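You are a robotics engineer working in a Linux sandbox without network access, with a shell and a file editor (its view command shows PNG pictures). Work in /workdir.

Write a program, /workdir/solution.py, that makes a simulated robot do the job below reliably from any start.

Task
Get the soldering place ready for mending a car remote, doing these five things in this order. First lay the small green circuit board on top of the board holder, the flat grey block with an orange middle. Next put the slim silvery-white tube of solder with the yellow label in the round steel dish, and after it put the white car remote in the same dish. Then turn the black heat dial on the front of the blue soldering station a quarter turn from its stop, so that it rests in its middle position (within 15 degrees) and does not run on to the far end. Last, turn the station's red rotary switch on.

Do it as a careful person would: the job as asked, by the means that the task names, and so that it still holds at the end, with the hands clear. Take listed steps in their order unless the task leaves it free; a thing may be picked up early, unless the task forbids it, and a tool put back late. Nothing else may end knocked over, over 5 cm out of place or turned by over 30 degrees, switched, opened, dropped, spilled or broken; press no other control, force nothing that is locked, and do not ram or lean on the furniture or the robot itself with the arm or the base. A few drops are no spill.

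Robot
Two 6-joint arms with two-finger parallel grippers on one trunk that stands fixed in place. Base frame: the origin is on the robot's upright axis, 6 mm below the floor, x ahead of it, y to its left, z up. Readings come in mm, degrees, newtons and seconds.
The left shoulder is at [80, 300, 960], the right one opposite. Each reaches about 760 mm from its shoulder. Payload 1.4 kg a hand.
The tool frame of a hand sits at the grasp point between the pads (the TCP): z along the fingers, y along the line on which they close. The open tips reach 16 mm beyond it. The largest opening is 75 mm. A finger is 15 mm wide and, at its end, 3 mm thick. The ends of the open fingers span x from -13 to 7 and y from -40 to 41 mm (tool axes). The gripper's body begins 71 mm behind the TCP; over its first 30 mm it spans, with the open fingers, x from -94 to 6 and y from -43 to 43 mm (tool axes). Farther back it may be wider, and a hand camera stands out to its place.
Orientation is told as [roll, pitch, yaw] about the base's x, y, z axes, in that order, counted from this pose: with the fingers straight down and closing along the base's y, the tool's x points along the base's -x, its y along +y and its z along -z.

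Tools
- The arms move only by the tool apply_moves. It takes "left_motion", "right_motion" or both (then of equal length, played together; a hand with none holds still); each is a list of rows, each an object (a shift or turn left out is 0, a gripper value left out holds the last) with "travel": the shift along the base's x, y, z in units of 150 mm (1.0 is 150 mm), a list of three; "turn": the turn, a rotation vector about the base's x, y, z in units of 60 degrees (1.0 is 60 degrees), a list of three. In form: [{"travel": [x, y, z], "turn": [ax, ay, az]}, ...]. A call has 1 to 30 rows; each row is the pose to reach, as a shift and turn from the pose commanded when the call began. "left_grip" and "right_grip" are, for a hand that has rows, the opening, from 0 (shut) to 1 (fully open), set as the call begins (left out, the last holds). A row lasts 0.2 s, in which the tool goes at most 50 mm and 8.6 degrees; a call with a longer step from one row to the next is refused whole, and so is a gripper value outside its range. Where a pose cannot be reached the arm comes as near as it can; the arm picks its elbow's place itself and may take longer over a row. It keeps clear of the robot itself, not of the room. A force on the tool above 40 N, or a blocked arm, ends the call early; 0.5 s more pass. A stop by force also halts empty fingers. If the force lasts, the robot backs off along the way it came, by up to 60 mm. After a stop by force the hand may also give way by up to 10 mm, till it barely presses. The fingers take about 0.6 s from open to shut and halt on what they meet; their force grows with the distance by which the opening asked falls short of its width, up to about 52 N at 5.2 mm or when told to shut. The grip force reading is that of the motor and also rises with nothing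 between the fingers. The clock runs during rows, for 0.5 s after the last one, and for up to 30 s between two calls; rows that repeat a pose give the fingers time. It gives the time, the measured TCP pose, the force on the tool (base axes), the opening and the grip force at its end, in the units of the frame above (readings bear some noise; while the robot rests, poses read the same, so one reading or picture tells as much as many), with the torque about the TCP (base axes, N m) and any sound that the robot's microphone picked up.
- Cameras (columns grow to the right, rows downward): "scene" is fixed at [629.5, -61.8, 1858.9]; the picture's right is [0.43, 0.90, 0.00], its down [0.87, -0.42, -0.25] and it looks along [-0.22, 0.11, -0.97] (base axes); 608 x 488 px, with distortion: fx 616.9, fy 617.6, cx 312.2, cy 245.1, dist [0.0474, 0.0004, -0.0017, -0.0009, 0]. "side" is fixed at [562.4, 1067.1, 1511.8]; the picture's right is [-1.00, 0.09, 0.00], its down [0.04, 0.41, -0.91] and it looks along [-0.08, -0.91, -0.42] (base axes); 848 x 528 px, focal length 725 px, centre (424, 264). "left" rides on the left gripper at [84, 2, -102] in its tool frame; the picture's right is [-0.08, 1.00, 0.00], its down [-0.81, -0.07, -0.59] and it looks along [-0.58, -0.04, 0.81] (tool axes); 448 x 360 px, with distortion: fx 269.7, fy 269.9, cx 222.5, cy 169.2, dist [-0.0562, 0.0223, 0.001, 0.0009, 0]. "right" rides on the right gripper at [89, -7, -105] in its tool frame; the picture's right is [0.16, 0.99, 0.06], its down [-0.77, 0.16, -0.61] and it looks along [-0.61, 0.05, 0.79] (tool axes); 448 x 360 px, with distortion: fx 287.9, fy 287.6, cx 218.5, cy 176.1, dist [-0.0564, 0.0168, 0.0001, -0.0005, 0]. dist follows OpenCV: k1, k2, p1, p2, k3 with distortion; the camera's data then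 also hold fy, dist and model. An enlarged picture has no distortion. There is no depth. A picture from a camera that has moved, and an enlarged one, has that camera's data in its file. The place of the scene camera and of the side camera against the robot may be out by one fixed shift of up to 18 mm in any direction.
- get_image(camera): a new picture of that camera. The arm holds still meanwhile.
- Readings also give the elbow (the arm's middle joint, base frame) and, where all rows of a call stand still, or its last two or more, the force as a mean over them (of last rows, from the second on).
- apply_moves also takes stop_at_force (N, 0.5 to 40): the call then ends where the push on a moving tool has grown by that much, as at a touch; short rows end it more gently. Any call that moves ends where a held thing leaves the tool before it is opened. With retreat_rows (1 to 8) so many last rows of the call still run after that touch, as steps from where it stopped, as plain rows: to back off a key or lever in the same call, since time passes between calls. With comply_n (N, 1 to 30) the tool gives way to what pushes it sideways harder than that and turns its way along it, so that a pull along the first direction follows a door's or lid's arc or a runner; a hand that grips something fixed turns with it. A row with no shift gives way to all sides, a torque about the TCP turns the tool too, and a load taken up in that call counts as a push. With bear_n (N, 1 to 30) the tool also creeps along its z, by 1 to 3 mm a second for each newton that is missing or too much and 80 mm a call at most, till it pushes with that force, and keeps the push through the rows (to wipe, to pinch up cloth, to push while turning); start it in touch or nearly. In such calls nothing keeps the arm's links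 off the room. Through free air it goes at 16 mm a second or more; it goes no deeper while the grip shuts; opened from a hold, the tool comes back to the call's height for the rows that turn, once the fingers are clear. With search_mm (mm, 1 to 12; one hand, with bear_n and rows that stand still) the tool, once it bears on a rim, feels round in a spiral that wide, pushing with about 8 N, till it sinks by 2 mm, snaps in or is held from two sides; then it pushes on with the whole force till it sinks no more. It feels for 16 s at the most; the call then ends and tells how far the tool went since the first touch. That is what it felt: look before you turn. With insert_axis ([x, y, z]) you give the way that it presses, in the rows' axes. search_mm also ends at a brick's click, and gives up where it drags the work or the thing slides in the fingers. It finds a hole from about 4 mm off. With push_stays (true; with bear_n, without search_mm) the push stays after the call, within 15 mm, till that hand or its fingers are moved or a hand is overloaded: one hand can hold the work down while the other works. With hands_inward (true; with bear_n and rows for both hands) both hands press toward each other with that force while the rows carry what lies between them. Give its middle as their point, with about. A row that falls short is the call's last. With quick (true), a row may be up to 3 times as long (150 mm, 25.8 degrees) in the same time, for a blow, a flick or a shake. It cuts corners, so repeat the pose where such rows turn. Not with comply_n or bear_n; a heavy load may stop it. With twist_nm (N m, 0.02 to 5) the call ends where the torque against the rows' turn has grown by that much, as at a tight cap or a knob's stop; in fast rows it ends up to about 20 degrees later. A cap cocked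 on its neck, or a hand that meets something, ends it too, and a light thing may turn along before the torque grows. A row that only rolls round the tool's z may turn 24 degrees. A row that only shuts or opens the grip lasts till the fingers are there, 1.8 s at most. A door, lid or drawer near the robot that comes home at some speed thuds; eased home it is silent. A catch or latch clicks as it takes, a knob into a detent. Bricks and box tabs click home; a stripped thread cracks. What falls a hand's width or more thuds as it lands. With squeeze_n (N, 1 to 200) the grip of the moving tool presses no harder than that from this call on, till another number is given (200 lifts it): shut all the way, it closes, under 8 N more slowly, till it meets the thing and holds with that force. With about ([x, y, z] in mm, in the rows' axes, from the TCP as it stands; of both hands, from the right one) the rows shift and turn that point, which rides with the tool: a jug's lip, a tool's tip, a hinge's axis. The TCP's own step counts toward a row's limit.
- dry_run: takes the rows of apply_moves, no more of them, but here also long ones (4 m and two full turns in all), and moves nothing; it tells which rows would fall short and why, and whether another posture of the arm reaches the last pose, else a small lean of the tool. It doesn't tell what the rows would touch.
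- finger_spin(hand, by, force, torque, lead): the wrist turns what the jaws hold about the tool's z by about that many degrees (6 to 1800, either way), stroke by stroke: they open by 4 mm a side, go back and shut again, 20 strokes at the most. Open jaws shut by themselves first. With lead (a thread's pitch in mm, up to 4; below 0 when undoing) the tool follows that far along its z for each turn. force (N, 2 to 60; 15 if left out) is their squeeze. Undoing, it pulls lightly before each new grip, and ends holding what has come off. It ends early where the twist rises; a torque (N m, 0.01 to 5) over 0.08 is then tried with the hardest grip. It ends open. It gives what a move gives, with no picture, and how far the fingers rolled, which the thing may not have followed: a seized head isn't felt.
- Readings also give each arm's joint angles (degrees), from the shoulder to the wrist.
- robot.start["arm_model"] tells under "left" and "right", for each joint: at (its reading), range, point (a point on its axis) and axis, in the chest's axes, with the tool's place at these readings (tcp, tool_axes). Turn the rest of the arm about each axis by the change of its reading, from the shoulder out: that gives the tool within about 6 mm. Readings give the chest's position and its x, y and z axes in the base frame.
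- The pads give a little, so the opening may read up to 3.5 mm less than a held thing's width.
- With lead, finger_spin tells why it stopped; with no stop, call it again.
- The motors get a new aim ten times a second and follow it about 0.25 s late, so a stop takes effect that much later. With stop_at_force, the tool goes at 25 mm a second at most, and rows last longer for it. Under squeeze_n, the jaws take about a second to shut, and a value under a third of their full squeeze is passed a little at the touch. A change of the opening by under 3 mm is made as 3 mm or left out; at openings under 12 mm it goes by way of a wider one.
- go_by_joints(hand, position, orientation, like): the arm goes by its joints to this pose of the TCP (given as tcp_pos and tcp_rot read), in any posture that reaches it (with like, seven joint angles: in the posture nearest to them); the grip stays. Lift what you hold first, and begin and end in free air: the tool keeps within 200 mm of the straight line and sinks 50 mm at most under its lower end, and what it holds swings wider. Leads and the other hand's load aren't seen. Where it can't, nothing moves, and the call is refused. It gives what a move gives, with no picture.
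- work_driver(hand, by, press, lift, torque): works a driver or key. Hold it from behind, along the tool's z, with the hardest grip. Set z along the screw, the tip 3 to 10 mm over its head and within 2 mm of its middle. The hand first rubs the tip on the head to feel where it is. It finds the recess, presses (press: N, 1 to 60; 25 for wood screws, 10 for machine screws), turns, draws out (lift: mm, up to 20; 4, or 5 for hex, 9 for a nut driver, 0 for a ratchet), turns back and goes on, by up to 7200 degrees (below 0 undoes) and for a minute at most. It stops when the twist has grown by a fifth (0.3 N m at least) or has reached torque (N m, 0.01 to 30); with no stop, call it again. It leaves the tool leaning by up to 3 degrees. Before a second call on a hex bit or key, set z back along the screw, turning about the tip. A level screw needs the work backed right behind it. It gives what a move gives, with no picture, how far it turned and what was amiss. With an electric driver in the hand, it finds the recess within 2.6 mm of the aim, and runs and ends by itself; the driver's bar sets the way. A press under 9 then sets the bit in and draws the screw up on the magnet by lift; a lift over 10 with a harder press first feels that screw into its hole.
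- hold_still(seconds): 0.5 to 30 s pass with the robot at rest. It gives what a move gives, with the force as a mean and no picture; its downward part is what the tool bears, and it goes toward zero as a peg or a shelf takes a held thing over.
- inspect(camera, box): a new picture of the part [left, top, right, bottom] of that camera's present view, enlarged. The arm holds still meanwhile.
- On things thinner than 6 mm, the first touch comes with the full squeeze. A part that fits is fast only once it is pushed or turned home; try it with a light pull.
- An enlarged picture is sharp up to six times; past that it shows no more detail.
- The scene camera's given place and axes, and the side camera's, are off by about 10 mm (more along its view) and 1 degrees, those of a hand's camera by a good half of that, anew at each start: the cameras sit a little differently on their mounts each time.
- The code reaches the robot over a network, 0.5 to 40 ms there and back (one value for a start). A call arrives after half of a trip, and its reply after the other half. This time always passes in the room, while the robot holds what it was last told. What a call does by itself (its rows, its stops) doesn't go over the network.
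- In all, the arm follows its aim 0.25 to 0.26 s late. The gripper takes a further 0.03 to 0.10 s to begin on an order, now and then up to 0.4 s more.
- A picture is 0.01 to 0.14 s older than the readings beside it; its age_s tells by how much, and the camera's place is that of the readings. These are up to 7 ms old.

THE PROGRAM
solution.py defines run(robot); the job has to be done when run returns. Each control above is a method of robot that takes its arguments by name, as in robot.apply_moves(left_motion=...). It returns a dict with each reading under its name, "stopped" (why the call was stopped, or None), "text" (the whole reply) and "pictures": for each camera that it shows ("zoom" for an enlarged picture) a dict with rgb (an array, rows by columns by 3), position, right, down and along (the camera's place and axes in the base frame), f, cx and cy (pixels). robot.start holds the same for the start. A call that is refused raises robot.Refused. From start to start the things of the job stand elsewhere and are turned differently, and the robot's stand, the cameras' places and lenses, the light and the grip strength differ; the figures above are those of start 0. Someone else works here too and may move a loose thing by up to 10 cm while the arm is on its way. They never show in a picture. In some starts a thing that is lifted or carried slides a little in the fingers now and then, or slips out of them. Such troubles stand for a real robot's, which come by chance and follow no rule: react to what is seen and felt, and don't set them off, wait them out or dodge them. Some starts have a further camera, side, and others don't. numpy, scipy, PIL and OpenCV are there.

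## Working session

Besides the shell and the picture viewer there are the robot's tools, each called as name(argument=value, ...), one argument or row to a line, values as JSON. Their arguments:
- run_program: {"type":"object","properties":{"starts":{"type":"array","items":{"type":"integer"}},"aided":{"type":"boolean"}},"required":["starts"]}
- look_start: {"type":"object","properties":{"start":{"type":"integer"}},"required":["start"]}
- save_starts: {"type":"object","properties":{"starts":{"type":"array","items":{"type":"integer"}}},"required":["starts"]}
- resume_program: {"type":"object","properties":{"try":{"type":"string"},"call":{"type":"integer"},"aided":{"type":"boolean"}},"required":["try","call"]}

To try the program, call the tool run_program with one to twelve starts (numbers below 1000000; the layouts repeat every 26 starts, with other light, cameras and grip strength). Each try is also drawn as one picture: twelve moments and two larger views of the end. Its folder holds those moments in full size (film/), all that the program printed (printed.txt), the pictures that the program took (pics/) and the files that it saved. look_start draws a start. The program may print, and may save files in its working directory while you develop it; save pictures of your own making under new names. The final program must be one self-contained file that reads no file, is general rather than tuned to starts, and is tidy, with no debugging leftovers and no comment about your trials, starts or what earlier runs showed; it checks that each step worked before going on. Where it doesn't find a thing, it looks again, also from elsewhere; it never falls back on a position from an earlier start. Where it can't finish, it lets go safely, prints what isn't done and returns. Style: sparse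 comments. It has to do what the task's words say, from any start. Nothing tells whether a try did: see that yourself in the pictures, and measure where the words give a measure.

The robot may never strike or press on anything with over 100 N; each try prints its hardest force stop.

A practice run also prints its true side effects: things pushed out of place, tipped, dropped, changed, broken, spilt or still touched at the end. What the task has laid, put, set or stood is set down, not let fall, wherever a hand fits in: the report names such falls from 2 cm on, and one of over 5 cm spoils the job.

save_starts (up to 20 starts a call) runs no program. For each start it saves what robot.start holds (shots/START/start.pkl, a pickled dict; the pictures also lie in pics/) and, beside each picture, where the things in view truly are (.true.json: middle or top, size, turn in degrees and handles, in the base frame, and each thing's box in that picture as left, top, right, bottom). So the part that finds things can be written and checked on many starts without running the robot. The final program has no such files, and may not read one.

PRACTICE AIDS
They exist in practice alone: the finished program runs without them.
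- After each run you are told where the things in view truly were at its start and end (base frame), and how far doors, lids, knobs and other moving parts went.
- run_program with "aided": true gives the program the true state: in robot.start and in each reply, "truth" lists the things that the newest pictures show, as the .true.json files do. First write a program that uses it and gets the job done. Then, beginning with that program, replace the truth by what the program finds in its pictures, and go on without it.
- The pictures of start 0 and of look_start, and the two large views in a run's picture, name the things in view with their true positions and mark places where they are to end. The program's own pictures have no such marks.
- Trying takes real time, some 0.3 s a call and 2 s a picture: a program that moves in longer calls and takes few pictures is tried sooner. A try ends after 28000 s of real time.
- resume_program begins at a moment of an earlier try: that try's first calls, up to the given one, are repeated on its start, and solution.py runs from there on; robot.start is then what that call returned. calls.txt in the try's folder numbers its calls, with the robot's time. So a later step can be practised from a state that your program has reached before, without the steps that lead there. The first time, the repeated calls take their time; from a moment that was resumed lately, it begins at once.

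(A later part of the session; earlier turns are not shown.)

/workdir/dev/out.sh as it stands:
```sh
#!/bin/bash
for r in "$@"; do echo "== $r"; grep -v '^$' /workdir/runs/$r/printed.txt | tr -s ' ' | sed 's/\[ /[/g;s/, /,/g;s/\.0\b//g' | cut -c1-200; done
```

```bash
cd /workdir && cat src/e_vision.py
```

```text
# ---------------------------------------------------------------- finding things

def ramp(*values):
    """Soft 'and' of conditions, each given as a signed margin: from -1 (no) to 1 (yes)."""
    return np.clip(np.minimum.reduce(values), -1, 1)


def is_green(tone):
    return ramp((-tone[..., 1] - 0.18) / 0.12, (tone[..., 2] - 0.05) / 0.08)


def is_orange(tone):
    return ramp((tone[..., 1] - 0.3) / 0.08, (tone[..., 2] - 0.27) / 0.1)


def is_red(tone):
    return ramp((tone[..., 1] - 0.5) / 0.15, (tone[..., 1] - tone[..., 2] - 0.45) / 0.15)


def is_blue(tone):
    return ramp((-tone[..., 1] - tone[..., 2] - 0.25) / 0.1, (-tone[..., 2] - 0.03) / 0.05)


def is_yellow(tone):
    return ramp((tone[..., 2] - tone[..., 1] - 0.22) / 0.07, (tone[..., 0] + 0.25) / 0.15, (0.2 - np.abs(tone[..., 1])) / 0.07)


def is_grey(tone):
    return ramp((0.21 - np.abs(tone[..., 1] + tone[..., 2])) / 0.07, (0.25 - np.abs(tone[..., 1])) / 0.07)


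def is_white(tone):
    grey = ramp(is_grey(tone), (tone[..., 0] + 0.4) / 0.15)
    return np.where(grey > 0, grey * np.clip(0.35 + 2 * tone[..., 0], 0.35, 1), grey)


def is_bright(tone):
    return ramp(is_grey(tone) + 0.5, (tone[..., 0] - 0.22) / 0.1)


class Evidence:
    """Per-pixel votes for a colour, summed quickly within outlines."""

    def __init__(self, votes):
        self.sums = np.cumsum(np.pad(votes, ((0, 0), (1, 1))), 1)

    def spans(self, pixels, rows):
        start = cv2.convexHull(pixels.astype(np.float32))[:, 0]
        edge = np.roll(start, 1, 0) - start
        share = (rows[:, None] - start[:, 1]) / (edge[:, 1] + 1e-6)
        crossing, hit = start[:, 0] + share * edge[:, 0], (share >= 0) & (share <= 1)
        return np.where(hit, crossing, 1e9).min(1), np.where(hit, crossing, -1e9).max(1)

    def total(self, rows, left, right):
        ends = np.clip(np.array([left, np.maximum(left, right)]) + 0.5, 0, self.sums.shape[1] - 2)
        whole, part = ends.astype(int), ends % 1
        sums = self.sums[rows, whole] * (1 - part) + self.sums[rows, whole + 1] * part
        return float(np.sum(sums[1] - sums[0]))

    def within(self, first, second=None):
        """The votes in the convex hull of some pixels, or in the union of two such hulls."""
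        heights = first[:, 1] if second is None else np.r_[first[:, 1], second[:, 1]]
        rows = np.arange(max(int(heights.min()), 0), min(int(heights.max()) + 1, len(self.sums)))
        one = self.spans(first, rows)
        if second is None:
            return self.total(rows, *one)
        two = self.spans(second, rows)
        both = np.maximum(one[0], two[0]), np.minimum(one[1], two[1])
        return self.total(rows, *one) + self.total(rows, *two) - self.total(rows, *both)


def hull_area(pixels):
    return cv2.contourArea(cv2.convexHull(pixels.astype(np.float32)))


def climb(score, start, steps):
    for scale in (1.0, 0.4):
        options = {"initial_simplex": np.r_[[start], start + scale * np.diag(steps)], "xatol": 0.05, "fatol": np.inf}
        start = minimize(lambda values: -score(values), start, method="Nelder-Mead", options=options).x
    return start


Fit = namedtuple("Fit", "quality foot yaw size")


class Thing:
    """A loose thing as an upright rounded box whose coloured part reaches from low to high above its foot."""

    name, usual_size, corner, low, high, height = "", (0, 0), 0, 0, 0, 0
    hollow, grey, wire = False, True, 0.0

    def __init__(self):
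        self.size, self.foot, self.yaw = np.array(self.usual_size, float), None, 0.0

    def colour(self, tone):
        return is_white(tone)

    def core(self, tone):
        return self.colour(tone)

    def outline(self, foot, yaw, size, margin=0.0, heights=None):
        arc = heading(np.linspace(0, 90, 9 if self.corner > 20 else 4) + np.arange(0, 360, 90)[:, None])
        radius = min(self.corner, size.min() / 2)
        ring = (np.sign(arc.mean(1, keepdims=True)) * np.r_[size / 2 - radius, 0] + (radius + margin) * arc).reshape(-1, 3)
        return foot + np.concatenate([ring + z * UP for z in heights or (self.low, self.high)]) @ about("z", yaw).T

    def hull(self):
        return self.outline(self.foot, self.yaw, self.size, heights=(0, self.height))

    def holds(self):
        """Tool poses in the thing's own frame that pinch it from above, with widths and a cost."""
        turned, lean, bank = box_corners(self.turns, range(-30, 49, 6), self.banks).T
        axes, widths = hand_axes(turned, lean, 0 * lean, bank), np.where(turned % 180 == 0, self.size[1], self.size[0])
        x, y, z = axes[:, 2].T
        tip_height = self.tip_height + np.maximum(7 * x, -6 * x) + (widths / 2 + 3) * np.abs(y)
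        pad = self.height / 2 * UP + np.clip(60 * x / self.height, -4.5, 4.5)[:, None] * axes[..., 0]
        points = pad + ((tip_height - pad[:, 2]) / z - TIP)[:, None] * axes[..., 2]
        return points, axes, widths, 0.25 * np.abs(lean) + 0.04 * bank ** 2 + np.abs(bank) + 20 * (turned % 180 > 0)

    def candidates(self, view, level):
        """Places and headings of patches that have this thing's colour and size."""
        corner = np.r_[GrainMap.CORNER, level + self.high]
        votes, inside = view.plan(np.where(view.hidden, -1, self.core(view.tone)).astype(np.float32), corner, GrainMap.SHAPE, 1.0)
        mask = morph(ndimage.binary_fill_holes(morph(inside & (votes > 0), cv2.MORPH_CLOSE, 3)), cv2.MORPH_OPEN, 3)
        for contour in cv2.findContours(mask.astype(np.uint8), cv2.RETR_EXTERNAL, cv2.CHAIN_APPROX_NONE)[0]:
            middle, size, yaw = cv2.minAreaRect(contour[..., ::-1].copy())
            if np.all(np.abs(np.sort(size)[::-1] - self.usual_size) < 7 + 0.17 * np.array(self.usual_size)):
                yield np.r_[corner[:2] + middle, level], yaw + 90 * (size[1] > size[0])

    def fit(self, view, foot, yaw, sized=False):
        """Fits the silhouette near a guess; gives how well it stands out (up to 1), foot, heading and size."""
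        votes, shown = self.colour(view.tone), 1.0 - view.hidden
        holes, _ = ndimage.label((votes <= 0) & ~view.hidden)
        small = np.bincount(holes.ravel()) < 0.5 * hull_area(view.project(self.outline(foot, yaw, self.size)))
        votes = np.where((holes > 0) & small[holes] & ~morph(view.wood, cv2.MORPH_OPEN, 4), 1, votes)
        evidence, agree, seen = Evidence(votes * shown), Evidence((votes > 0) * shown), Evidence(shown)
        alike = Evidence(((votes > 0) | (is_blue(view.tone) > 0)) * shown)

        def unpack(values):
            return foot + np.r_[values[:2], 0], yaw + values[2], np.abs(self.size + values[3:]) if sized else self.size

        best = unpack(climb(lambda values: evidence.within(view.project(self.outline(*unpack(values)))),
                            np.zeros(3 + 2 * sized), [3, 3, 4] + [2, 2] * sized))
        inner, outer = view.project(self.outline(*best)), view.project(self.outline(*best, margin=7))
        if seen.within(inner) < 0.3 * hull_area(inner) + 1 or np.any(np.abs(best[2] / self.usual_size - 1) > 0.3):
            return Fit(0.0, *best)
        around = (alike.within(outer) - alike.within(inner)) / (seen.within(outer) - seen.within(inner) + 1)
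        return Fit(agree.within(inner) / seen.within(inner) - 0.5 * around, *best)

    def search(self, view, level):
        return [self.fit(view, *candidate) for candidate in self.candidates(view, level)]

    def adopt(self, *fits):
        """Takes the best of some fits as where the thing is; False if none is good."""
        best = max(fits, key=lambda fit: fit.quality, default=None)
        if best is None or best.quality < 0.85 or self.foot is not None and np.linalg.norm(best.foot - self.foot) > 4: print('   fit', self.name, *[np.round(v, 2) for v in best or ()], best and self.foot is not None and (best.foot - self.foot).round(1))  #DEV
        if best is None or best.quality < 0.68:
            return False
        self.foot, self.yaw, self.size = best.foot, self.yaw + wrap(best.yaw - self.yaw, 180), best.size
        return True


class Board(Thing):
    name, usual_size, corner, low, high, height = "circuit board", (44, 26), 5, 0, 1.8, 3
    grey, turns, banks, tip_height, press = False, [0, 90, 180, 270], [0], 0.0, 3.5

    def colour(self, tone):
        return is_green(tone)


class Holder(Thing):
    """Found by its orange tray."""

    name, usual_size, corner, low, high, height = "board holder", (56, 39), 1, 14, 22, 24
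    grey, laden, floor = False, False, 19.0

    def colour(self, tone):
        return np.maximum(is_orange(tone), is_green(tone)) if self.laden else is_orange(tone)

    def hull(self):
        return self.outline(self.foot, self.yaw, self.size * [1.82, 2.12], heights=(0, self.height))


class Tube(Thing):
    """Its heading points to the end from which the solder wire sticks out."""

    name, usual_size, corner, low, high, height = "solder tube", (80, 16), 3, 1, 15, 16
    turns, banks, tip_height, press, wire = [0, 180], range(-32, 33, 8), 1.5, 1.0, 35.0

    def colour(self, tone):
        return np.maximum(is_white(tone), is_yellow(tone))

    def core(self, tone):
        return np.maximum(is_bright(tone), is_yellow(tone))

    def hull(self):
        return np.r_[super().hull(), [self.foot + (self.size[0] / 2 + self.wire) * heading(self.yaw)]]

    def face_wire(self, view):
        logs = np.log(blur(view.rgb, 0.6) + 4)
        along, across = np.meshgrid(np.arange(6, self.wire - 5), np.arange(-5, 5.1, 0.25), indexing="ij")
        strip = np.dstack([along + self.size[0] / 2, across, 0 * along + self.height / 2])
        ridges = []
        for yaw in (self.yaw, self.yaw + 180):
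            pixels = view.project(self.foot + strip @ about("z", yaw).T).astype(np.float32)
            profile = np.median(cv2.remap(logs, pixels, None, cv2.INTER_LINEAR), 0)
            ridge = profile[6:-6] - (profile[:-12] + profile[12:]) / 2
            ridges.append(np.max(np.abs(ridge.mean(1)) + 2 * (ridge[:, 2] - ridge[:, 0])
                                 - np.abs(profile[:-12] - profile[12:]).max(1)))
        self.yaw += 180 * (ridges[1] > ridges[0])
        if max(ridges) < 3 * min(ridges) + 0.1: print('   wire', np.round(ridges, 2), round(wrap(self.yaw)))  #DEV


class Remote(Thing):
    name, usual_size, corner, low, high, height = "car remote", (65, 34), 12, 2, 12, 14
    turns, banks, tip_height, press = [0, 180], [-6, 0, 6], 1.0, 0.5

    def core(self, tone):
        return is_bright(tone)


class Dish(Thing):
    name, usual_size, corner, low, high, height = "steel dish", (150, 150), 90, 43, 43, 46
    hollow, floor, floor_radius, slope, press = True, 14.0, 62.0, 15.0, 0.0

    def colour(self, tone):
        return is_grey(tone)

    def fit(self, view, foot, yaw, sized=False):
        return super().fit(view, foot, yaw)._replace(yaw=0.0)

    def holds(self):
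        side, around, lean = box_corners([-1, 1], range(0, 360, 15), range(-24, 43, 6)).T
        axes = hand_axes(around - 90 * side, lean, 0 * lean, -side * self.slope)
        wall = (self.size[0] / 2 - 3) * heading(around) + (self.high - 6) * UP
        return wall - 10 * axes[..., 2], axes, 0 * lean + 4.0, 0.5 * np.abs(lean)

    def candidates(self, view, level):
        corner, shape = np.r_[GrainMap.CORNER, level + self.high], tuple(n // 3 for n in GrainMap.SHAPE)
        steel = np.where(view.hidden, 0.5, (is_grey(view.tone) > 0) * np.clip(2 * view.tone[..., 0] + 2, 0, 1))
        steel, inside = view.plan(blur(steel, 1.5), corner, shape, 3.0)
        radius = 3 * np.hypot(*np.mgrid[-32:33, -32:33]) - self.size[0] / 2
        middle, ring = radius < -4, (radius > 5) & (radius < 20)
        score = cv2.filter2D(np.where(inside, steel, 0.5), -1, middle / middle.sum() - ring / ring.sum())
        if score.max() > 0.4:
            yield np.r_[corner[:2] + 3 * np.array(np.unravel_index(score.argmax(), shape)), level], 0.0

    def content(self, view, thing):
        """Fits a thing inside the dish by its four edges, as its colour does not stand out there."""
        grid = np.insert(np.moveaxis(np.mgrid[-80:81, -80:81], 0, -1), 2, 0, -1)
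        light = np.log(blur(view.rgb, 1.2).mean(2) + 8)
        (length, width), fits = np.round(thing.size).astype(int), []
        for yaw in np.arange(0.0, 180, 3):
            feet = self.foot + self.floor * UP + grid @ about("z", yaw).T
            image = cv2.remap(light, view.project(feet + 0.6 * thing.height * UP).astype(np.float32), None, cv2.INTER_LINEAR)
            along, across = np.abs(np.gradient(blur(image, 0.6)))
            ends = cv2.blur(cv2.dilate(np.clip(25 * (along - across), 0, 1), np.ones((5, 1))), (width // 2, 1))
            sides = cv2.blur(cv2.dilate(np.clip(25 * (across - along), 0, 1), np.ones((1, 3))), (1, length - 2 * thing.corner))
            edges = [np.roll(ends, k * (length // 2), 0) for k in (-1, 1)] + [np.roll(sides, k * (width // 2), 1) for k in (-1, 1)]
            score = blur((np.min(edges, 0) + np.mean(edges, 0)) / 2, 0.7) * (np.linalg.norm(grid, axis=-1) < 50)
            fits.append(Fit(score.max(), feet.reshape(-1, 3)[score.argmax()], yaw, thing.size))
        return max(fits, key=lambda fit: fit.quality)


class Knob:
    """A disc with a fin and a white mark. Axes: x into the panel, y to the left, z up; angles run clockwise."""

    DISC, FRONT = 9.0, 24.0

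    def __init__(self, name, aside, radius, fin, mark, travel):
        self.name, self.middle, self.angle, self.travel = name, np.array([0.0, aside, 0.0]), 0.0, travel
        self.thickness, self.length = fin
        ring = about("x", np.arange(0.0, 360, 15))[..., 2]
        self.disc = np.concatenate([(radius - cut) * ring - [out, 0, 0] for out, cut in ((0, 0), (self.DISC - 1, 0), (self.DISC, 1))])
        self.fin = np.concatenate([box_corners([-out], *np.outer(np.array(fin) / 2 - cut, [-1, 1]))
                                   for out, cut in ((self.DISC, 0.3), (self.FRONT - 1.3, 0.3), (self.FRONT, 1.3))])
        self.mark = box_corners([-self.FRONT - 0.3], [-1, 1], mark)

    def pixels(self, view, origin, yaw, angle):
        return [view.project(origin + (self.middle + part @ about("x", angle).T) @ about("z", yaw).T)
                for part in (self.disc, self.fin, self.mark)]

    def votes(self, view, evidence, origin, yaw, angle):
        *body, mark = self.pixels(view, origin, yaw, angle)
        return evidence[self].within(*body) + 8 * evidence["marks"].within(mark)


class Station:
    """The soldering station; its origin lies where the dial's axis meets the front panel."""

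    name, hollow, KNOB_HEIGHT = "soldering station", False, 30.0
    BODY = np.r_[box_corners([0, 120], [-80, 22], [-24, 74]), box_corners([6, 114], [-86, 28], [-24, 74]),
                 box_corners([6, 114], [-80, 22], [80])]

    def __init__(self):
        self.dial = Knob("heat dial", 0.0, 11.7, (7.3, 22.0), (2, 10), 180.0)
        self.switch = Knob("red switch", -58.0, 15.3, (8.0, 30.0), (3, 13), 90.0)
        self.knobs = [self.dial, self.switch]
        self.origin, self.yaw = None, 0.0

    def point(self, local):
        return self.origin + np.asarray(local, float) @ about("z", self.yaw).T

    def hull(self):
        return self.point(box_corners([-Knob.FRONT, 120], [-87, 29], [-self.KNOB_HEIGHT, 80]))

    def spot(self, view, level):
        """Finds the station by a red patch beside a blue one; False if there is none."""
        corner = np.r_[GrainMap.CORNER, level + self.KNOB_HEIGHT]
        colours = np.dstack([is_red(view.tone), is_blue(view.tone)]).astype(np.float32)
        votes, inside = view.plan(colours, corner, GrainMap.SHAPE, 1.0)
        score = blur(inside & (votes[..., 0] > 0), 10) * np.minimum(blur(inside & (votes[..., 1] > 0), 30), 0.05) / 0.05
        if score.max() < 0.25:
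            return False
        self.origin = corner + np.r_[np.unravel_index(score.argmax(), score.shape), 0] + [10, 0, 0] - self.switch.middle
        self.place(view)
        return True

    def evidence(self, view):
        tone, shown = view.tone, 1.0 - view.hidden
        logs, blue = np.log(blur(view.rgb, 0.7) + 4), is_blue(tone)
        logs -= np.median(logs[blue >= min(blue.max(), 0.5)], 0)
        black = ramp(-blue, (0.27 - tone[..., 1] - tone[..., 2]) / 0.08, (-0.15 - logs[..., 2]) / 0.2)
        scale = view.lens[0, 0] / np.linalg.norm(self.origin - view.place)
        marks = ramp((cv2.morphologyEx(logs.mean(2), cv2.MORPH_TOPHAT, disc(2.2 * scale)) - 0.5) / 0.2)
        votes = {self.dial: black, self.switch: is_red(tone), "marks": marks, "body": np.maximum(blue, 0) - view.wood}
        return {part: Evidence(vote * shown) for part, vote in votes.items()}

    def place(self, view):
        """Fits the heading by the whole body and then the place by the knobs, in a view from above."""
        evidence, switch = self.evidence(view), self.point(self.switch.middle)

        def unpack(values):
            return switch + np.r_[values[:2], 0] - about("z", values[2]) @ self.switch.middle, values[2]

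        def knobs(values):
            return sum(weight * evidence[knob].within(*knob.pixels(view, *unpack(values), knob.angle)[:2])
                       for knob, weight in zip(self.knobs, (0.2, 1)))

        def whole(values):
            origin, yaw = unpack(values)
            return knobs(values) + 0.3 * evidence["body"].within(view.project(origin + self.BODY @ about("z", yaw).T))

        best = climb(whole, max(box_corners([-6, 0, 6], [-6, 0, 6], range(-40, 41, 5)), key=whole), [2, 2, 2])
        best[:2] = climb(lambda values: knobs(np.r_[values, best[2]]), best[:2], [1, 1])
        self.origin, self.yaw = unpack(best)

    def sight(self, view, knob, reach, anew):
        """Fits a knob in a near view. Gives how far off it seems, mostly along the panel, and its angle; or None."""
        evidence, shown = self.evidence(view), Evidence(1.0 - view.hidden)
        ray = (self.point(knob.middle) - view.place) @ about("z", self.yaw)
        across = np.linalg.svd([ray * [4, 1, 1]])[2][1:]

        def unpack(values):
            return self.point(values[:2] @ across), self.yaw, values[2]

        def score(values):
            return knob.votes(view, evidence, *unpack(values))

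        steps = np.arange(-reach, reach + 1, 2.0)
        angles = np.arange(0, knob.travel + 1, 45) if anew else [knob.angle]
        starts = [max(box_corners(steps, steps, [angle]), key=score) for angle in angles]
        best = max((climb(score, start, [1, 1, 10]) for start in starts), key=score)
        *body, mark = knob.pixels(view, *unpack(best))
        shares = evidence[knob].within(*body) / (shown.within(*body) + 50), evidence["marks"].within(mark) / (hull_area(mark) + 1)
        print('   sight', knob.name, ((unpack(best)[0] - self.origin)).round(1), best[2].round(), np.round(shares, 2))  #DEV
        angle = best[2] if anew and shares[1] > 0.1 else knob.angle
        if shares[0] < 0.3 or abs(wrap(best[2] - angle, 180)) > 15 or np.abs(best[:2]).max() > 1.25 * reach:
            return None
        return unpack(best)[0] - self.origin, angle
```

```bash
cd /workdir && cat dev/e12.py dev/e13.py; cat dev/bd.py; cat dev/brief.sh; sed -n '/def seat/,/def move_to/p' data/sol_028.py; ls runs | tail -20
```

```text
def experiment(robot):
    import glob
    me=np.array(robot.start['right_tcp_pos'])
    for r,c in (('028_start199',64),('028_start188',66),('028_start183',79),('028_start193',65),('027_start201',66)):
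        if np.linalg.norm(pickle.load(open(f'/workdir/runs/{r}/log.pkl','rb'))[c][2]['right_tcp_pos']-me)<5: break
    P=restore(robot,f'/workdir/runs/{r}/ckpt_1.pkl');pl=P.place;arm=P.rig.arms[1]
    for a in P.rig.arms: a.read(robot.start)
    arm.anchor();P.rig.placed_view(arm);R=about('z',pl.holder.yaw)
    def T():
        b,h=robot.truth['remote circuit board'],robot.truth['board holder']
        return (np.subtract(b['centre'],h['centre'])@R).round(1),b['tilt'],h['centre']
    print(r,T())
    m=Mover(pl,pl.board);ax=arm.pose()[1]
    cand=[(np.linalg.norm(m.pose(pl.holder.foot,pl.holder.yaw+y,k)[1]-ax),y,k) for y in(0,180) for k in range(len(m.axes))];_,y,k=min(cand)
    point,axes=m.pose(pl.holder.foot+19*UP,pl.holder.yaw+y,k);print('axes in holder',(R.T@axes).round(2).T)
    m.arm,m.hold=arm,k;pl.board.yaw=pl.holder.yaw+y;m.seat(pl.holder);P.rig.hand_view(arm);print(T())
def experiment(robot):
    import glob
    me=np.array(robot.start['right_tcp_pos'])
    for r,c in (('028_start199',64),('028_start188',66),('028_start183',79),('028_start193',65),('027_start201',66)):
        if np.linalg.norm(pickle.load(open(f'/workdir/runs/{r}/log.pkl','rb'))[c][2]['right_tcp_pos']-me)<5: break
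    P=restore(robot,f'/workdir/runs/{r}/ckpt_1.pkl');pl=P.place;arm=P.rig.arms[1]
    for a in P.rig.arms: a.read(robot.start)
    arm.anchor();P.rig.placed_view(arm);R=about('z',pl.holder.yaw)
    def T():
        b,h=robot.truth['remote circuit board'],robot.truth['board holder']
        return (np.subtract(b['centre'],h['centre'])@R).round(1),b['tilt'],h['centre']
    print(r,T())
    import io,contextlib
    h=pl.holder;head=bearing(h.foot-arm_base(-1))
    for lean,roll in ((0,0),(18,0),(26,0),(34,0),(42,0),(-15,0),(-28,0),(15,90),(30,90),(42,90),(25,45),(40,45),(30,112),(42,112)):
        axes=hand_axes(head,lean,roll)
        corners=box_corners([-7,6],[-3,3],[16])@axes.T;low=corners[corners[:,2]<corners[:,2].min()+0.3].mean(0)
        point=h.foot+19*UP-low
        if not arm.reaches(point,axes,1,1): print(lean,roll,'unreachable');continue
        out=[]
        with contextlib.redirect_stdout(io.StringIO()):
            arm.glide((point+30*UP,axes),gap=0);P.rig.placed_view(arm)
            arm.glide((point+14*UP,axes),step=8);arm.settle(point+14*UP);arm.glide((point,axes),step=4);middle=arm.pose()[0]
            for angle,press in ((90,1.5),(270,0),(90,0)):
                arm.haul((middle+7*heading(h.yaw+angle)-arm.pose()[0])*[1,1,0],-press)
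                lead=(arm.command[0]-arm.reading[0])@R
                robot.get_image(camera='right')
                out.append(f"f{((arm.pose()[0]-point)@R)[1]:.0f} z{(arm.pose()[0]-point)[2]:.1f} lead{lead[1]:.0f},{lead[2]:.0f} b{T()[0][1]}")
            arm.relax();arm.rise(30)
        print(lean,roll,' | '.join(out),T()[1:])
import sys
from replay import *
ims=[]
for run in sys.argv[1:]:
    p=restore(run,'1');rig=p.rig;h=p.place.holder
    _,vs=views(run,rig.scene_fit,[a.fit for a in rig.arms])
    vs=[v for v in vs if v.cam=='scene' and v.zoom and v.lens[0,0]>2000 and np.linalg.norm(v.project(h.foot)-v.size/2)<60]
    for v in (vs[0],vs[-1]): ims.append(rect(v,h.foot+20*UP,heading(h.yaw),heading(h.yaw-90),-45,45,-35,35,4,100))
save(ims,cols=4)
#!/bin/bash
cd /workdir; for d in runs/$1_*; do dev/out.sh $(basename $d) | grep -E '^==|!!|CRASH|Gave|Not done|no pinch|pinched|^plan|^shift|shut|rubbed|^scene' | grep -v 'heard: click$' | sed -E 's/ z \[.*//;s/^scene.*\] /tips /;s/(pinched|shut) ([0-9.]+) .*/\1 \2/;s/plan [a-z]+ //;s/shift steel dish/sh/;s/ cost//' | cut -c1-70 | tr '\n' ';' | sed 's/\. / /g;s/\.\]/]/g'; echo; done
    def seat(self, holder):
        """Rubs the board round with the shut fingers, so that an edge on the tray's rim drops in."""
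        arm = self.arm
        point, axes = self.pose(holder.foot + holder.floor * UP, self.thing.yaw, self.hold)
        if arm.glide((point + 14 * UP, axes), step=8, gap=0):
            arm.settle(point + 14 * UP)
            if arm.glide((point, axes), step=4):
                ways = heading(np.arange(0.0, 570, 30)) * np.r_[0, 0, 0.5, [1] * 15, 0][:, None]
                arm.follow([arm.joints(point + 4 * way, axes) + arm.lead_for(0.8 * way - 3 * UP) for way in ways])
                print('   rubbed', (arm.pose()[0] - point).round(1))  #DEV
                arm.relax()
        arm.rise(60)

    def move_to(self, base):
027_start203
027_start204
027_start205
027_start207
028_start182
028_start183
028_start185
028_start186
028_start187
028_start188
028_start190
028_start193
028_start194
028_start195
028_start196
028_start199
029_start199
030_start199
032_start201
033_start199
```

```bash
cd /workdir && ls runs/021_start151 runs/028_start199 && grep -rl "flat" runs/*/*.txt | head; cat dev/pe.py; cat dev/out.sh; cat dev/replay.py
```

```text
runs/021_start151:
calls.txt
ckpt_0.pkl
ckpt_1.pkl
ckpt_2.pkl
ckpt_3.pkl
ckpt_4.pkl
ckpt_5.pkl
ckpt_6.pkl
film
film.png
log.pkl
pics
printed.txt
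solution.py

runs/028_start199:
calls.txt
ckpt_0.pkl
ckpt_1.pkl
ckpt_2.pkl
ckpt_3.pkl
ckpt_4.pkl
ckpt_5.pkl
ckpt_6.pkl
film
film.png
log.pkl
pics
printed.txt
solution.py
from replay import *
import glob,os,re,sys
rows=[]
for d in sorted(glob.glob('/workdir/runs/'+(sys.argv[1] if len(sys.argv)>1 else '02[01578]')+'_*')):
    run=os.path.basename(d)
    if not os.path.exists(d+'/ckpt_1.pkl'): continue
    txt=open(d+'/printed.txt').read().split('checkpoint 1')
    end=int(txt[1].split()[0]);txt=txt[0]
    vec=lambda key:np.array(re.findall(key+r'[^\[\n]*\[([^\]]*)\]',txt)[-1].split(),float)
    log=Replay(run).log[:end]
    g=[i for i,(n,kw,o) in enumerate(log) if 'squeeze_n' in kw][-1];side='left' if 'left_motion' in log[g][1] else 'right'
    r=[i for i,(n,kw,o) in enumerate(log) if i>g and side+'_grip' in kw][0]
    def ax(i):
        a=Rotation.from_euler('xyz',log[i][2][side+'_tcp_rot'],degrees=True).as_matrix()@TOOL_DOWN;y=unit(a[:,1]*[1,1,0]);return np.c_[np.cross(y,-UP),y],np.degrees(np.arcsin(-a[2,0]))
    p=restore(run,'1').place
    e1,e2,ob=vec('shut')@ax(g)[0],vec('set down')@ax(r)[0],(p.board.foot-p.holder.foot)@ax(r)[0]
    rows.append(np.r_[e1,e2,ob,ax(r)[1],log[g][2][side+'_finger_gap'],vec('set down')[2]]);print(run[-3:],rows[-1].round(1))
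R=np.array(rows);np.save('/tmp/pe.npy',R)
print('mean',R.mean(0),'std',R.std(0))
for k,cols in ((4,[0,2,6]),(5,[1,3])):
    A=np.c_[R[:,cols],np.ones(len(R))];c=np.linalg.lstsq(A,R[:,k],rcond=None)[0];print(c.round(3),(R[:,k]-A@c).std())
#!/bin/bash
for r in "$@"; do echo "== $r"; grep -v '^$' /workdir/runs/$r/printed.txt | tr -s ' ' | sed 's/\[ /[/g;s/, /,/g;s/\.0\b//g' | cut -c1-200; done
import pickle,numpy as np,io,contextlib
from sol import *
np.set_printoptions(suppress=True,linewidth=200,precision=2)
class Replay:
    Refused=KeyError
    def __init__(s,run):
        s.log=pickle.load(open(f'/workdir/runs/{run}/log.pkl','rb'));s.start=s.log[0][2];s.i=0
    def __getattr__(s,name):
        def call(**kw):
            s.i+=1
            if s.log[s.i][0]!=name: raise RuntimeError(f'replay diverged at {s.i}: {name} vs {s.log[s.i][0]}')
            return s.log[s.i][2]
        return call
def views(run,scene_fit,fits):
    """every picture of a run with its calibrated camera"""
    r=Replay(run);rig=Rig(r);rig.scene_fit=scene_fit
    for a,f in zip(rig.arms,fits): a.fit=f
    out=[]
    for i,(n,kw,o) in enumerate(r.log):
        if 'left_tcp_pos' in o:
            for a in rig.arms: a.read(o)
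        if n in('get_image','inspect'):
            c=kw['camera'];v=View(list(o['pictures'].values())[0])
            if c=='scene': v=v.moved(scene_fit)
            elif c!='side': v=rig.mounted(rig.arms[c=='right'],v)
            v.cam=c;v.i=i;v.zoom=n=='inspect';v.poses=[a.pose() for a in rig.arms];v.gaps=[a.gap for a in rig.arms];v.truth={t['name']:t for t in o.get('truth') or []}
            out.append(v)
    return rig,out
def rect(v,o,ex,ey,x0,x1,y0,y1,s,step=10):
    H=v.lens@v.axes.T@np.c_[ex/s,ey/s,o+x0*ex+y0*ey-v.place]
    im=cv2.warpPerspective(v.rgb,H,(int((x1-x0)*s),int((y1-y0)*s)),flags=cv2.INTER_LINEAR|cv2.WARP_INVERSE_MAP)
    im=np.clip(im*1.7,0,255).astype(np.uint8);g=im.copy()
    for x in range(int(np.ceil(x0/step))*step,x1,step):
        cv2.line(g,(int((x-x0)*s),0),(int((x-x0)*s),9999),(255,255,0) if x else (255,0,0));cv2.putText(im,str(x),(int((x-x0)*s),10),0,.33,(255,255,255))
    for y in range(int(np.ceil(y0/step))*step,y1,step):
        cv2.line(g,(0,int((y-y0)*s)),(9999,int((y-y0)*s)),(255,255,0) if y else (255,0,0));cv2.putText(im,str(y),(0,int((y-y0)*s)),0,.33,(255,255,255))
    return cv2.addWeighted(im,.75,g,.25,0)
def save(ims,f='/tmp/a.png',cols=None):
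    cols=cols or len(ims);rows=[ims[i:i+cols] for i in range(0,len(ims),cols)]
    R=[np.hstack([np.pad(i,((0,max(j.shape[0] for j in r)-i.shape[0]),(0,2),(0,0))) for i in r]) for r in rows]
    cv2.imwrite(f,np.vstack([np.pad(r,((0,2),(0,max(j.shape[1] for j in R)-r.shape[1]),(0,0))) for r in R])[...,::-1])
def restore(run,tag):
    import sol
    class U(pickle.Unpickler):
        def persistent_load(s,n): return None if n=='ROBOT' else getattr(sol,n)
    return U(open(f'/workdir/runs/{run}/ckpt_{tag}.pkl','rb')).load()
```

```bash
cd /workdir/dev && cp ../data/sol_028.py /tmp/s28.py; python3 bd.py 028_start199 028_start183 028_start182 028_start185 028_start186 028_start187 2>&1 | tail -3
```

```text
(no output)
```

View /tmp/a.png

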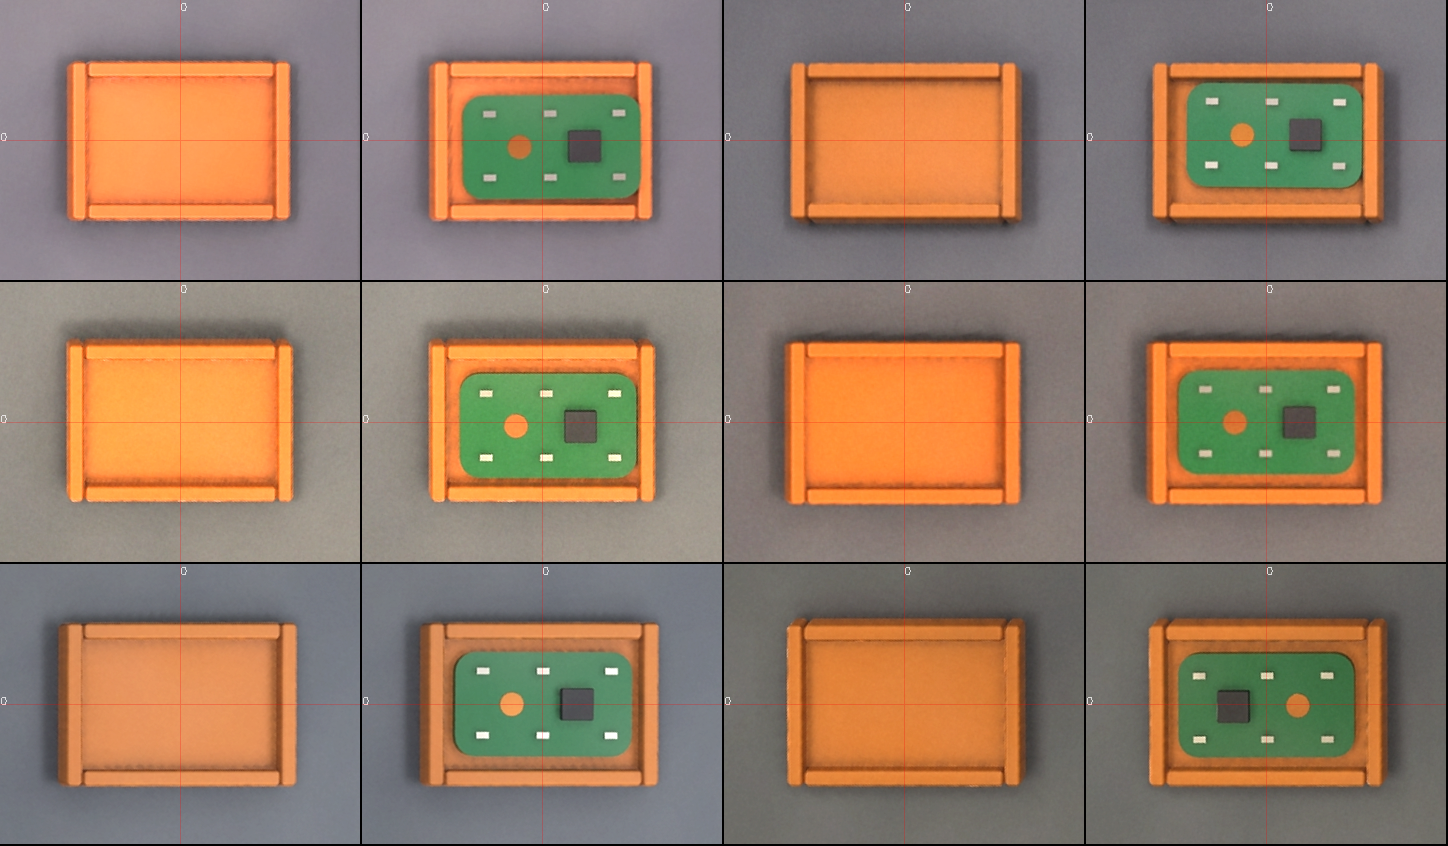

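```bash
cd /workdir && dev/out.sh 033_start199 032_start201 030_start199; cd dev; python3 pe.py 2>&1 | tail -62
```

```text
== 033_start199
028_start199 (array([1.6,-1.5,11. ]),4,[397,-261,916])
0 0 f3 z2.6 lead23,-11 b-1.5 | f-0 z2.7 lead-7,-10 b-1.5 | f3 z2.4 lead14,-10 b-1.5 (4,[397,-261,916])
18 0 f5 z2.2 lead16,-11 b2.6 | f-2 z2.2 lead-25,-8 b2.6 | f3 z2.6 lead15,-11 b2.3 (4,[398,-260,916])
26 0 f9 z2.3 lead5,-12 b2.3 | f-5 z2.3 lead-23,-9 b1.3 | f9 z2.3 lead4,-11 b2.3 (4,[399,-260,916])
34 0 f7 z3 lead-1,-13 b2.3 | f-6 z3 lead-19,-11 b0.4 | f11 z3.1 lead-1,-12 b3.3 (4,[399,-260,916])
42 0 f6 z3 lead-6,-14 b3.3 | f-3 z3 lead-18,-14 b2.3 | f10 z3.1 lead-5,-14 b2.3 (4,[400,-260,916])
-15 0 unreachable
-28 0 unreachable
15 90 f8 z2.2 lead8,-12 b2.3 | f-14 z1.7 lead-15,-9 b-0.6 | f8 z1 lead11,-9 b2.6 (4,[418,-254,916])
30 90 f5 z0 lead-1,-11 b2.6 | f-7 z-4.9 lead-6,-1 b2.6 | f5 z-4.8 lead4,-2 b2.6 (4,[424,-252,916])
42 90 f5 z-5.1 lead1,-1 b2.6 | f-7 z-5.1 lead-4,-2 b2.6 | f6 z-5.1 lead2,-2 b2.6 (4,[427,-251,916])
25 45 f5 z-4.1 lead13,4 b2.6 | f-9 z-4.2 lead2,1 b2.6 | f5 z-2.4 lead4,-1 b2.6 (4,[428,-251,916])
40 45 f5 z-4.5 lead1,-3 b1.6 | f-7 z-4.5 lead-6,-3 b1.6 | f4 z-4.6 lead1,-3 b1.6 (4,[430,-250,916])
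30 112 f6 z-4.2 lead0,-3 b1.6 | f-7 z-5 lead-5,-1 b2.6 | f7 z-4.9 lead2,-1 b1.9 (0,[433,-250,916])
42 112 f6 z-5 lead-1,-5 b2.6 | f-8 z-8.1 lead-4,-2 b2.6 | f8 z-5.7 lead0,-5 b2.9 (0,[445,-247,916])
cpu 7
== 032_start201
027_start201 (array([-2.2,0.2,11. ]),4,[596,-281,919])
axes in holder [[-0.67 -0. -0.74]
 [0. 1. 0. ]
 [0.74 0. -0.67]]
 settle [1.2 -0.2 4.1]
 haul [0. -2. -1.] [-1. -0. -8.] 0
 haul [2. -5. -1.] [0. -1. -7.] 0
 rubbed [7. 2. 3.]
 haul [-1. 9. 0.] [-5. 2. -7.] 0
 haul [-4. 9. 1.] [-7. 4. -8.] 0
 rubbed [-3. 3. 4.]
 haul [1. 1. -0.] [-1. 3. -9.] 0
 haul [8. 1. -1.] [-1. 1. -9.] 0
 rubbed [-0. 10. 3.]
 haul [-7. -8. 0.] [-6. 1. -9.] 0
 haul [-12. -9. 0.] [-7. 1. -9.] 0
 rubbed [2. -4. 4.]
(array([-2.2,0.2,11. ]),4,[596,-281,919])
cpu 1
== 030_start199
028_start199 (array([1.6,-1.5,11. ]),4,[397,-261,916])
axes in holder [[-0.98 -0. -0.21]
 [-0. 1. 0. ]
 [0.21 0. -0.98]]
touch [0.1 0.8 2.7] (array([1.6,-1.5,11. ]),4,[397,-261,916])
 haul [-0. -1. -0.] [0. -6. -10.] 0
 haul [0. -2. -0.] [2. -11. -10.] 0
 haul [0. -2. -0.] [4. -15. -9.] 0
 haul [1. -4. -0.] [5. -18. -8.] 0
[7. 0. 0.] [4.6 0.4 2.3] (array([2.6,-1.8,11. ]),4,[397,-261,916]) [-0.2,2.7,4.7]
 haul [0. 1. 0.] [2. -8. -8.] 0
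 haul [-0. 3. 1.] [-1. 0. -9.] 0
 haul [-0. 4. 1.] [-3. 7. -10.] 0
 haul [-2. 13. -1.] [-4. 5. -8.] 0
[-7. -0. 0.] [-8.2 2.1 1.4] (array([0.7,-1.2,10. ]),0,[397,-261,916]) [-0.4,-0.9,5]
 haul [1. -1. -0.] [3. 0. -7.] 0
 haul [4. -3. -0.] [7. -3. -5.] 0
 haul [9. -6. -0.] [6. -4. -3.] 0
[-0. 7. 0.] [-0.2 8.7 1.1] (array([1.2,0.7,10. ]),0,[397,-261,916]) [-2,0,0]
 haul [-3. -3. 0.] [-5. -5. -1.] 0
 haul [-12. -6. 0.] [-7. -3. -0.] 0
[-0. -7. 0.] [2.5 -4.9 1.4] (array([1.3,-2.5,10. ]),0,[397,-261,916]) [6.2,0,2.6]
(array([1.3,-2.5,10. ]),0,[397,-261,916])
cpu 1
104 [ 0.3  0.   0.2 -0.4  1.6 -0.2 48.2 24.9 -1. ]
106 [ 0.1  1.4  0.7  0.5 -0.9  0.2  9.5 24.9  0.9]
111 [-1.   0.  -1.1  1.  -1.3 -1.2 29.  25.   3.8]
114 [-3.8  1.4 -0.9  1.  -0.4  0.  44.3 42.9  2.9]
120 [-0.3  0.9  0.1  0.3 -0.5 -0.2 43.6 42.8 -0.8]
123 [-1.6  1.4  0.9  0.7  1.9  0.7 49.7 24.8 -1.3]
131 [-1.4  0.7  0.3  0.6 -1.  -0.6 12.8 24.8 -0.8]
133 [ 0.5  0.5 -0.8  0.5 -1.3  1.7 34.1 42.8  1.3]
134 [ 0.   0.1 -0.3 -0.  -0.4 -0.3  9.6 42.9 -0. ]
135 [ 0.2  1.8  0.7  1.2  1.3  0.9  0.8 24.9 -2.7]
136 [ 0.   0.3  0.3 -0.3  1.6 -0.6 21.9 25.   0.1]
139 [ 0.7  0.2  0.7  0.8  1.7 -0.2 26.5 24.8 -1.6]
142 [-0.6  0.4 -0.5  0.7 -1.6 -1.8 18.3 42.9  0.6]
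144 [-0.1  1.1 -0.1 -0.8 -0.8 -0.5 15.7 24.9 -0.1]
145 [-1.   0.1  2.2 -0.6  3.2 -0.5 15.2 24.9  1.2]
148 [-1.3  0.1 -0.4  0.7  1.8 -0.4 41.6 25.  -2.8]
151 [-0.5  0.7  0.8 -0.4 -1.9 -0.7  8.1 25.  -0.5]
160 [-1.8 -0.5  1.1  0.   1.8  2.1  9.5 43.  -2.3]
164 [ 0.1  1.1 -0.8  0.4  1.2 -0.4  3.4 24.8  1.1]
167 [ 0.2 -0.9  0.9 -0.3  0.2 -1.7 24.8 25.  -0.6]
168 [ 0.2  0.5 -0.3  0.4 -0.4  0.5 18.3 42.8  0. ]
169 [ 0.2  0.3 -0.6 -0.2 -2.2 -1.3 39.5 42.8  3.2]
170 [ 0.7  0.5  0.1  0.4  0.1  0.4 15.8 24.8 -0.3]
173 [-0.9 -0.4 -0.6 -0.3 -1.2 -2.4 15.2 24.9 -0.8]
174 [-0.8  0.2  1.  -1.5 -0.2 -0.1 41.3 25.  -0.3]
175 [-0.7 -0.6 -0.  -0.1 -1.8  0.7 43.7 25.  -3.3]
180 [-0.5 -0.8 -0.   0.1  0.3  0.9 21.3 24.8  0.8]
184 [ 0.9  1.9  0.3  0.7 -2.   0.4  9.2 25.2 -2.1]
189 [-1.1 -0.7  0.7 -0.1 -1.  -1.9 28.4 24.9  0.2]
191 [ 0.6  0.6  0.1 -0.9  1.  -1.  26.4 25.  -2.7]
192 [-1.9  1.2  0.2  0.6 -1.3 -0.3 44.  42.9 -1.5]
197 [-0.4  0.3  1.  -0.5  0.2  0.9 21.5 24.8  0.2]
198 [-0.7  0.2  0.1 -0.7 -0.2 -0.4 43.6 42.8 -1.2]
201 [-2.2  1.2  0.   0.1  0.6  0.2 50.  24.9 -2.7]
202 [-0.1  1.1 -0.4 -0.5  0.  -1.1 19.  25.   0.2]
203 [ 0.4  1.  -0.2 -0.9 -0.5 -1.1  8.1 25.2 -3.6]
204 [-0.9 -1.5  0.9  0.3 -0.3 -0.9 33.8 24.9 -0.9]
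205 [ 0.1  1.7 -0.2  0.6 -1.1  0.4 23.1 42.8 -2.4]
207 [  0.4   0.7  -0.7  -0.2  -1.1   2.1 -18.5  42.8   0.6]
182 [-1.   0.3 -0.2 -0.9  0.8 -1.5 14.6 42.9 -0. ]
183 [-0.3  0.2 -0.  -0.4 -2.   1.4 11.6 25.  -1. ]
185 [-1.9  2.4  1.  -0.7 -0.   0.1 46.  42.9 -0.8]
186 [ 0.1  0.4  0.5  0.  -0.   0.1  9.4 42.9 -1. ]
187 [-0.7  0.4 -1.  -1.   0.  -0.2  1.1 25.  -0.5]
188 [-0.9 -0.5 -0.2  0.1  1.3 -2.6 21.9 24.8 -0.3]
190 [-0.1  0.8 -0.3  0.5  1.2  0.7  9.2 24.8  1. ]
193 [-0.1 -0.6 -1.1  1.2 -1.9 -0.3 25.2 25.1  1.8]
194 [ 0.  -1.5  0.8 -0.3 -0.5 -0.7 18.3 42.9 -1.5]
195 [ 0.1 -0.8  0.   0.8 -2.6  0.3 38.9 42.9 -1.8]
196 [ 0.2 -0.3  0.2  1.3 -0.9 -0.2 15.5 25.1 -1.4]
199 [ 0.8 -0.2  0.6 -0.5 -2.2 -1.8 15.4 25.  -1.8]
mean [-0.43  0.37  0.11  0.06 -0.23 -0.24 23.09 30.91 -0.52] std [ 0.89  0.83  0.67  0.65  1.3   1.03 15.14  8.45  1.57]
[-0.3   0.67 -0.01 -0.25] 1.1932411803012208
[ 0.3   0.29 -0.37] 0.972641945464682
```

```bash
cd /workdir && cat src/a_core.py | sed -n 1,175p
```

```text
"""Gets the soldering place ready: board on holder, solder and remote in dish, dial to middle, switch on.

Lengths are in mm and angles in degrees. Arms and cameras are first calibrated against each other by
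matching the bench's wood grain between their pictures; all later work is done in that common frame.
"""
import itertools
from collections import Counter, namedtuple

import cv2
import numpy as np
from scipy import ndimage
from scipy.optimize import least_squares, minimize
from scipy.spatial.transform import Rotation

SIDES = {"left": 1, "right": -1}
UP = np.array([0.0, 0.0, 1.0])
TOOL_DOWN = np.diag([-1.0, 1.0, -1.0])
UPPER_ARM, FOREARM, WRIST, HAND, FINGER_OFFSET, ELBOW_BEND = 264.0, 252.2, 74.0, 166.3, 44.0, 13.76
JOINT_LOW = np.array([-148.0, -88, 2, -88, 2, -118])
JOINT_HIGH = np.array([173.0, 118, 175, 88, 178, 118])
JOINT_LAG = np.array([0.17, 0.7, 0.42, 0.42, 0.22, 0.22])
JOINT_SLACK = np.array([0.05, 0.08, 0.08, 0.1, 0.1, 0.2])
JOINT_EASE = np.array([0.1, 0.12, 0.25, 0.45, 0.6, 0.0])
JOINT_STIFFNESS = np.array([80.0, 80, 80, 10, 10, 10])
SHOULDER_UP = np.array([0.0, -1, 0, 0, 0, 0])
PARKED = np.array([-52.0, -7, 95, 76, 90, 0])
FULL_GAP, TIP = 75.0, 16.0
BENCH_GUESS = 900.0
WOOD_TINT = np.array([0.0, 0.145, 0.215])


class Trouble(Exception):
    """A step cannot be finished."""


# ---------------------------------------------------------------- geometry

def turn(vector):
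    return Rotation.from_rotvec(np.array(vector, float), degrees=True).as_matrix()


def about(axis, angle):
    c, s = np.cos(np.radians(angle)), np.sin(np.radians(angle))
    k = "xyz".index(axis)
    i, j = (k + 1) % 3, (k + 2) % 3
    m = np.zeros(np.shape(angle) + (3, 3))
    m[..., k, k], m[..., i, i], m[..., j, j], m[..., i, j], m[..., j, i] = 1, c, c, -s, s
    return m


def turn_between(start, end):
    return Rotation.from_matrix(end @ start.T).as_rotvec(degrees=True)


def unit(vectors):
    return vectors / np.linalg.norm(vectors, axis=-1, keepdims=True)


def heading(angle):
    return about("z", angle)[..., 0]


def bearing(vector):
    return np.degrees(np.arctan2(vector[1], vector[0]))


def wrap(angle, period=360.0):
    return (angle + period / 2) % period - period / 2


def hand_axes(head, lean, roll=0.0, bank=0.0):
    """Tool axes with the fingers leaning from straight down toward the heading."""
    return about("z", head) @ about("x", bank) @ about("y", -lean) @ TOOL_DOWN @ about("z", roll)


def arm_base(sign):
    return np.array([60.0, 300.0 * sign, 960.0])


def forward(sign, q):
    axes = about("z", -sign * q[..., 0])
    point = arm_base(sign) + 20 * axes[..., 0]
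    for angle, length in ((q[..., 1], UPPER_ARM), (q[..., 2] - ELBOW_BEND, FOREARM), (q[..., 3] + ELBOW_BEND, WRIST)):
        axes = axes @ about("y", angle)
        point = point + length * axes[..., 2]
    axes = axes @ about("x", -sign * (q[..., 4] - 90)) @ about("z", -sign * q[..., 5])
    return point + axes @ [FINGER_OFFSET, 0, HAND], axes


def inverse(sign, point, axes):
    """Joint angles of one or many tool poses, and the reach that is left over."""
    x, z = axes[..., 0], axes[..., 2]
    wrist = point - FINGER_OFFSET * x - HAND * z - arm_base(sign)
    head = np.arctan2(wrist[..., 1], wrist[..., 0])
    c, s = np.cos(head), np.sin(head)
    pitch = np.arctan2(z[..., 0] * c + z[..., 1] * s, z[..., 2])
    out = np.hypot(wrist[..., 0], wrist[..., 1]) - 20 - WRIST * np.sin(pitch)
    up = wrist[..., 2] - WRIST * np.cos(pitch)
    span = np.hypot(out, up)
    bend = np.arccos(np.clip((span ** 2 - UPPER_ARM ** 2 - FOREARM ** 2) / (2 * UPPER_ARM * FOREARM), -1, 0.998))
    shoulder = np.arctan2(out, up) - np.arctan2(FOREARM * np.sin(bend), UPPER_ARM + FOREARM * np.cos(bend))
    level = np.stack([np.cos(pitch) * c, np.cos(pitch) * s, -np.sin(pitch)], -1)
    roll = np.arctan2(np.sum(np.cross(level, x) * z, -1), np.sum(level * x, -1))
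    swing = np.arcsin(np.clip(z[..., 1] * c - z[..., 0] * s, -1, 1))
    q = np.stack([-sign * head, shoulder, bend, wrap(pitch - shoulder - bend, 2 * np.pi), sign * swing, -sign * roll], -1)
    return np.degrees(q) + [0, 0, ELBOW_BEND, -ELBOW_BEND, 90, 0], UPPER_ARM + FOREARM - span


def joint_error(fit, q):
    """True minus read joint angles: fixed offsets, and sag that grows with the lever of the arm's weight."""
    wrist = 0.12 * np.sin(np.radians(q[..., 1] + q[..., 2] + q[..., 3]))
    elbow = wrist + 0.48 * np.sin(np.radians(q[..., 1] + q[..., 2] - ELBOW_BEND))
    shoulder = elbow + 0.78 * np.sin(np.radians(q[..., 1]))
    none = np.zeros_like(wrist)
    return fit[:6] + np.stack([none, fit[6] * shoulder, fit[7] * elbow, fit[8] * wrist, none, none], -1)


def true_pose(sign, fit, q, point, axes):
    read_point, read_axes = forward(sign, q)
    real_point, real_axes = forward(sign, q + joint_error(fit, q))
    return point + real_point - read_point, real_axes @ read_axes.T @ axes


def between(start, end, step, angle):
    shift, twist = end[0] - start[0], turn_between(start[1], end[1])
    count = int(max(np.linalg.norm(shift) / step, np.linalg.norm(twist) / angle)) + 1
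    return [(start[0] + shift * k / count, turn(twist * k / count) @ start[1]) for k in range(1, count)] + [end]


def box_corners(*spans):
    return np.array(list(itertools.product(*spans)), float)


# ---------------------------------------------------------------- pictures

class View:
    """An undistorted picture and its camera; axes holds right, down and along as columns."""

    def __init__(self, picture, enlarged=False):
        self.lens = np.array([[picture["f"], 0, picture["cx"]],
                              [0, picture.get("fy", picture["f"]), picture["cy"]], [0, 0, 1.0]])
        self.rgb = np.ascontiguousarray(picture["rgb"], np.uint8)
        self.size = np.array(self.rgb.shape[1::-1])
        if picture.get("dist") is not None:
            maps = cv2.initUndistortRectifyMap(self.lens, np.array(picture["dist"], float), None, self.lens,
                                               tuple(self.size), cv2.CV_32FC1)
            self.rgb = cv2.remap(self.rgb, *maps, cv2.INTER_LINEAR, borderMode=cv2.BORDER_REPLICATE)
        self.enlarged, self.hidden = enlarged, np.zeros(self.rgb.shape[:2], bool)
        self.tone = self.wood = None
        self.place = np.array(picture["position"], float)
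        self.axes = Rotation.from_matrix(np.c_[picture["right"], picture["down"], picture["along"]]).as_matrix()

    def moved(self, change):
        view = object.__new__(View)
        view.__dict__.update(self.__dict__, place=self.place + change[:3], axes=turn(change[3:6]) @ self.axes)
        return view

    def project(self, points):
        seen = (points - self.place) @ self.axes @ self.lens.T
        return seen[..., :2] / np.maximum(seen[..., 2:], 1e-3)

    def shows(self, points, border=2):
        pixels = self.project(points)
        return np.all((pixels > border) & (pixels < self.size - 1 - border), -1)

    def rays(self, pixels):
        return np.insert(np.asarray(pixels, float), 2, 1, -1) @ np.linalg.inv(self.lens).T @ self.axes.T

    def pixels(self):
        return np.dstack(np.meshgrid(*map(np.arange, self.size)))

    def steep(self):
        return unit(self.rays(self.pixels()))[..., 2] < -0.28

    def on_level(self, pixels, height):
```

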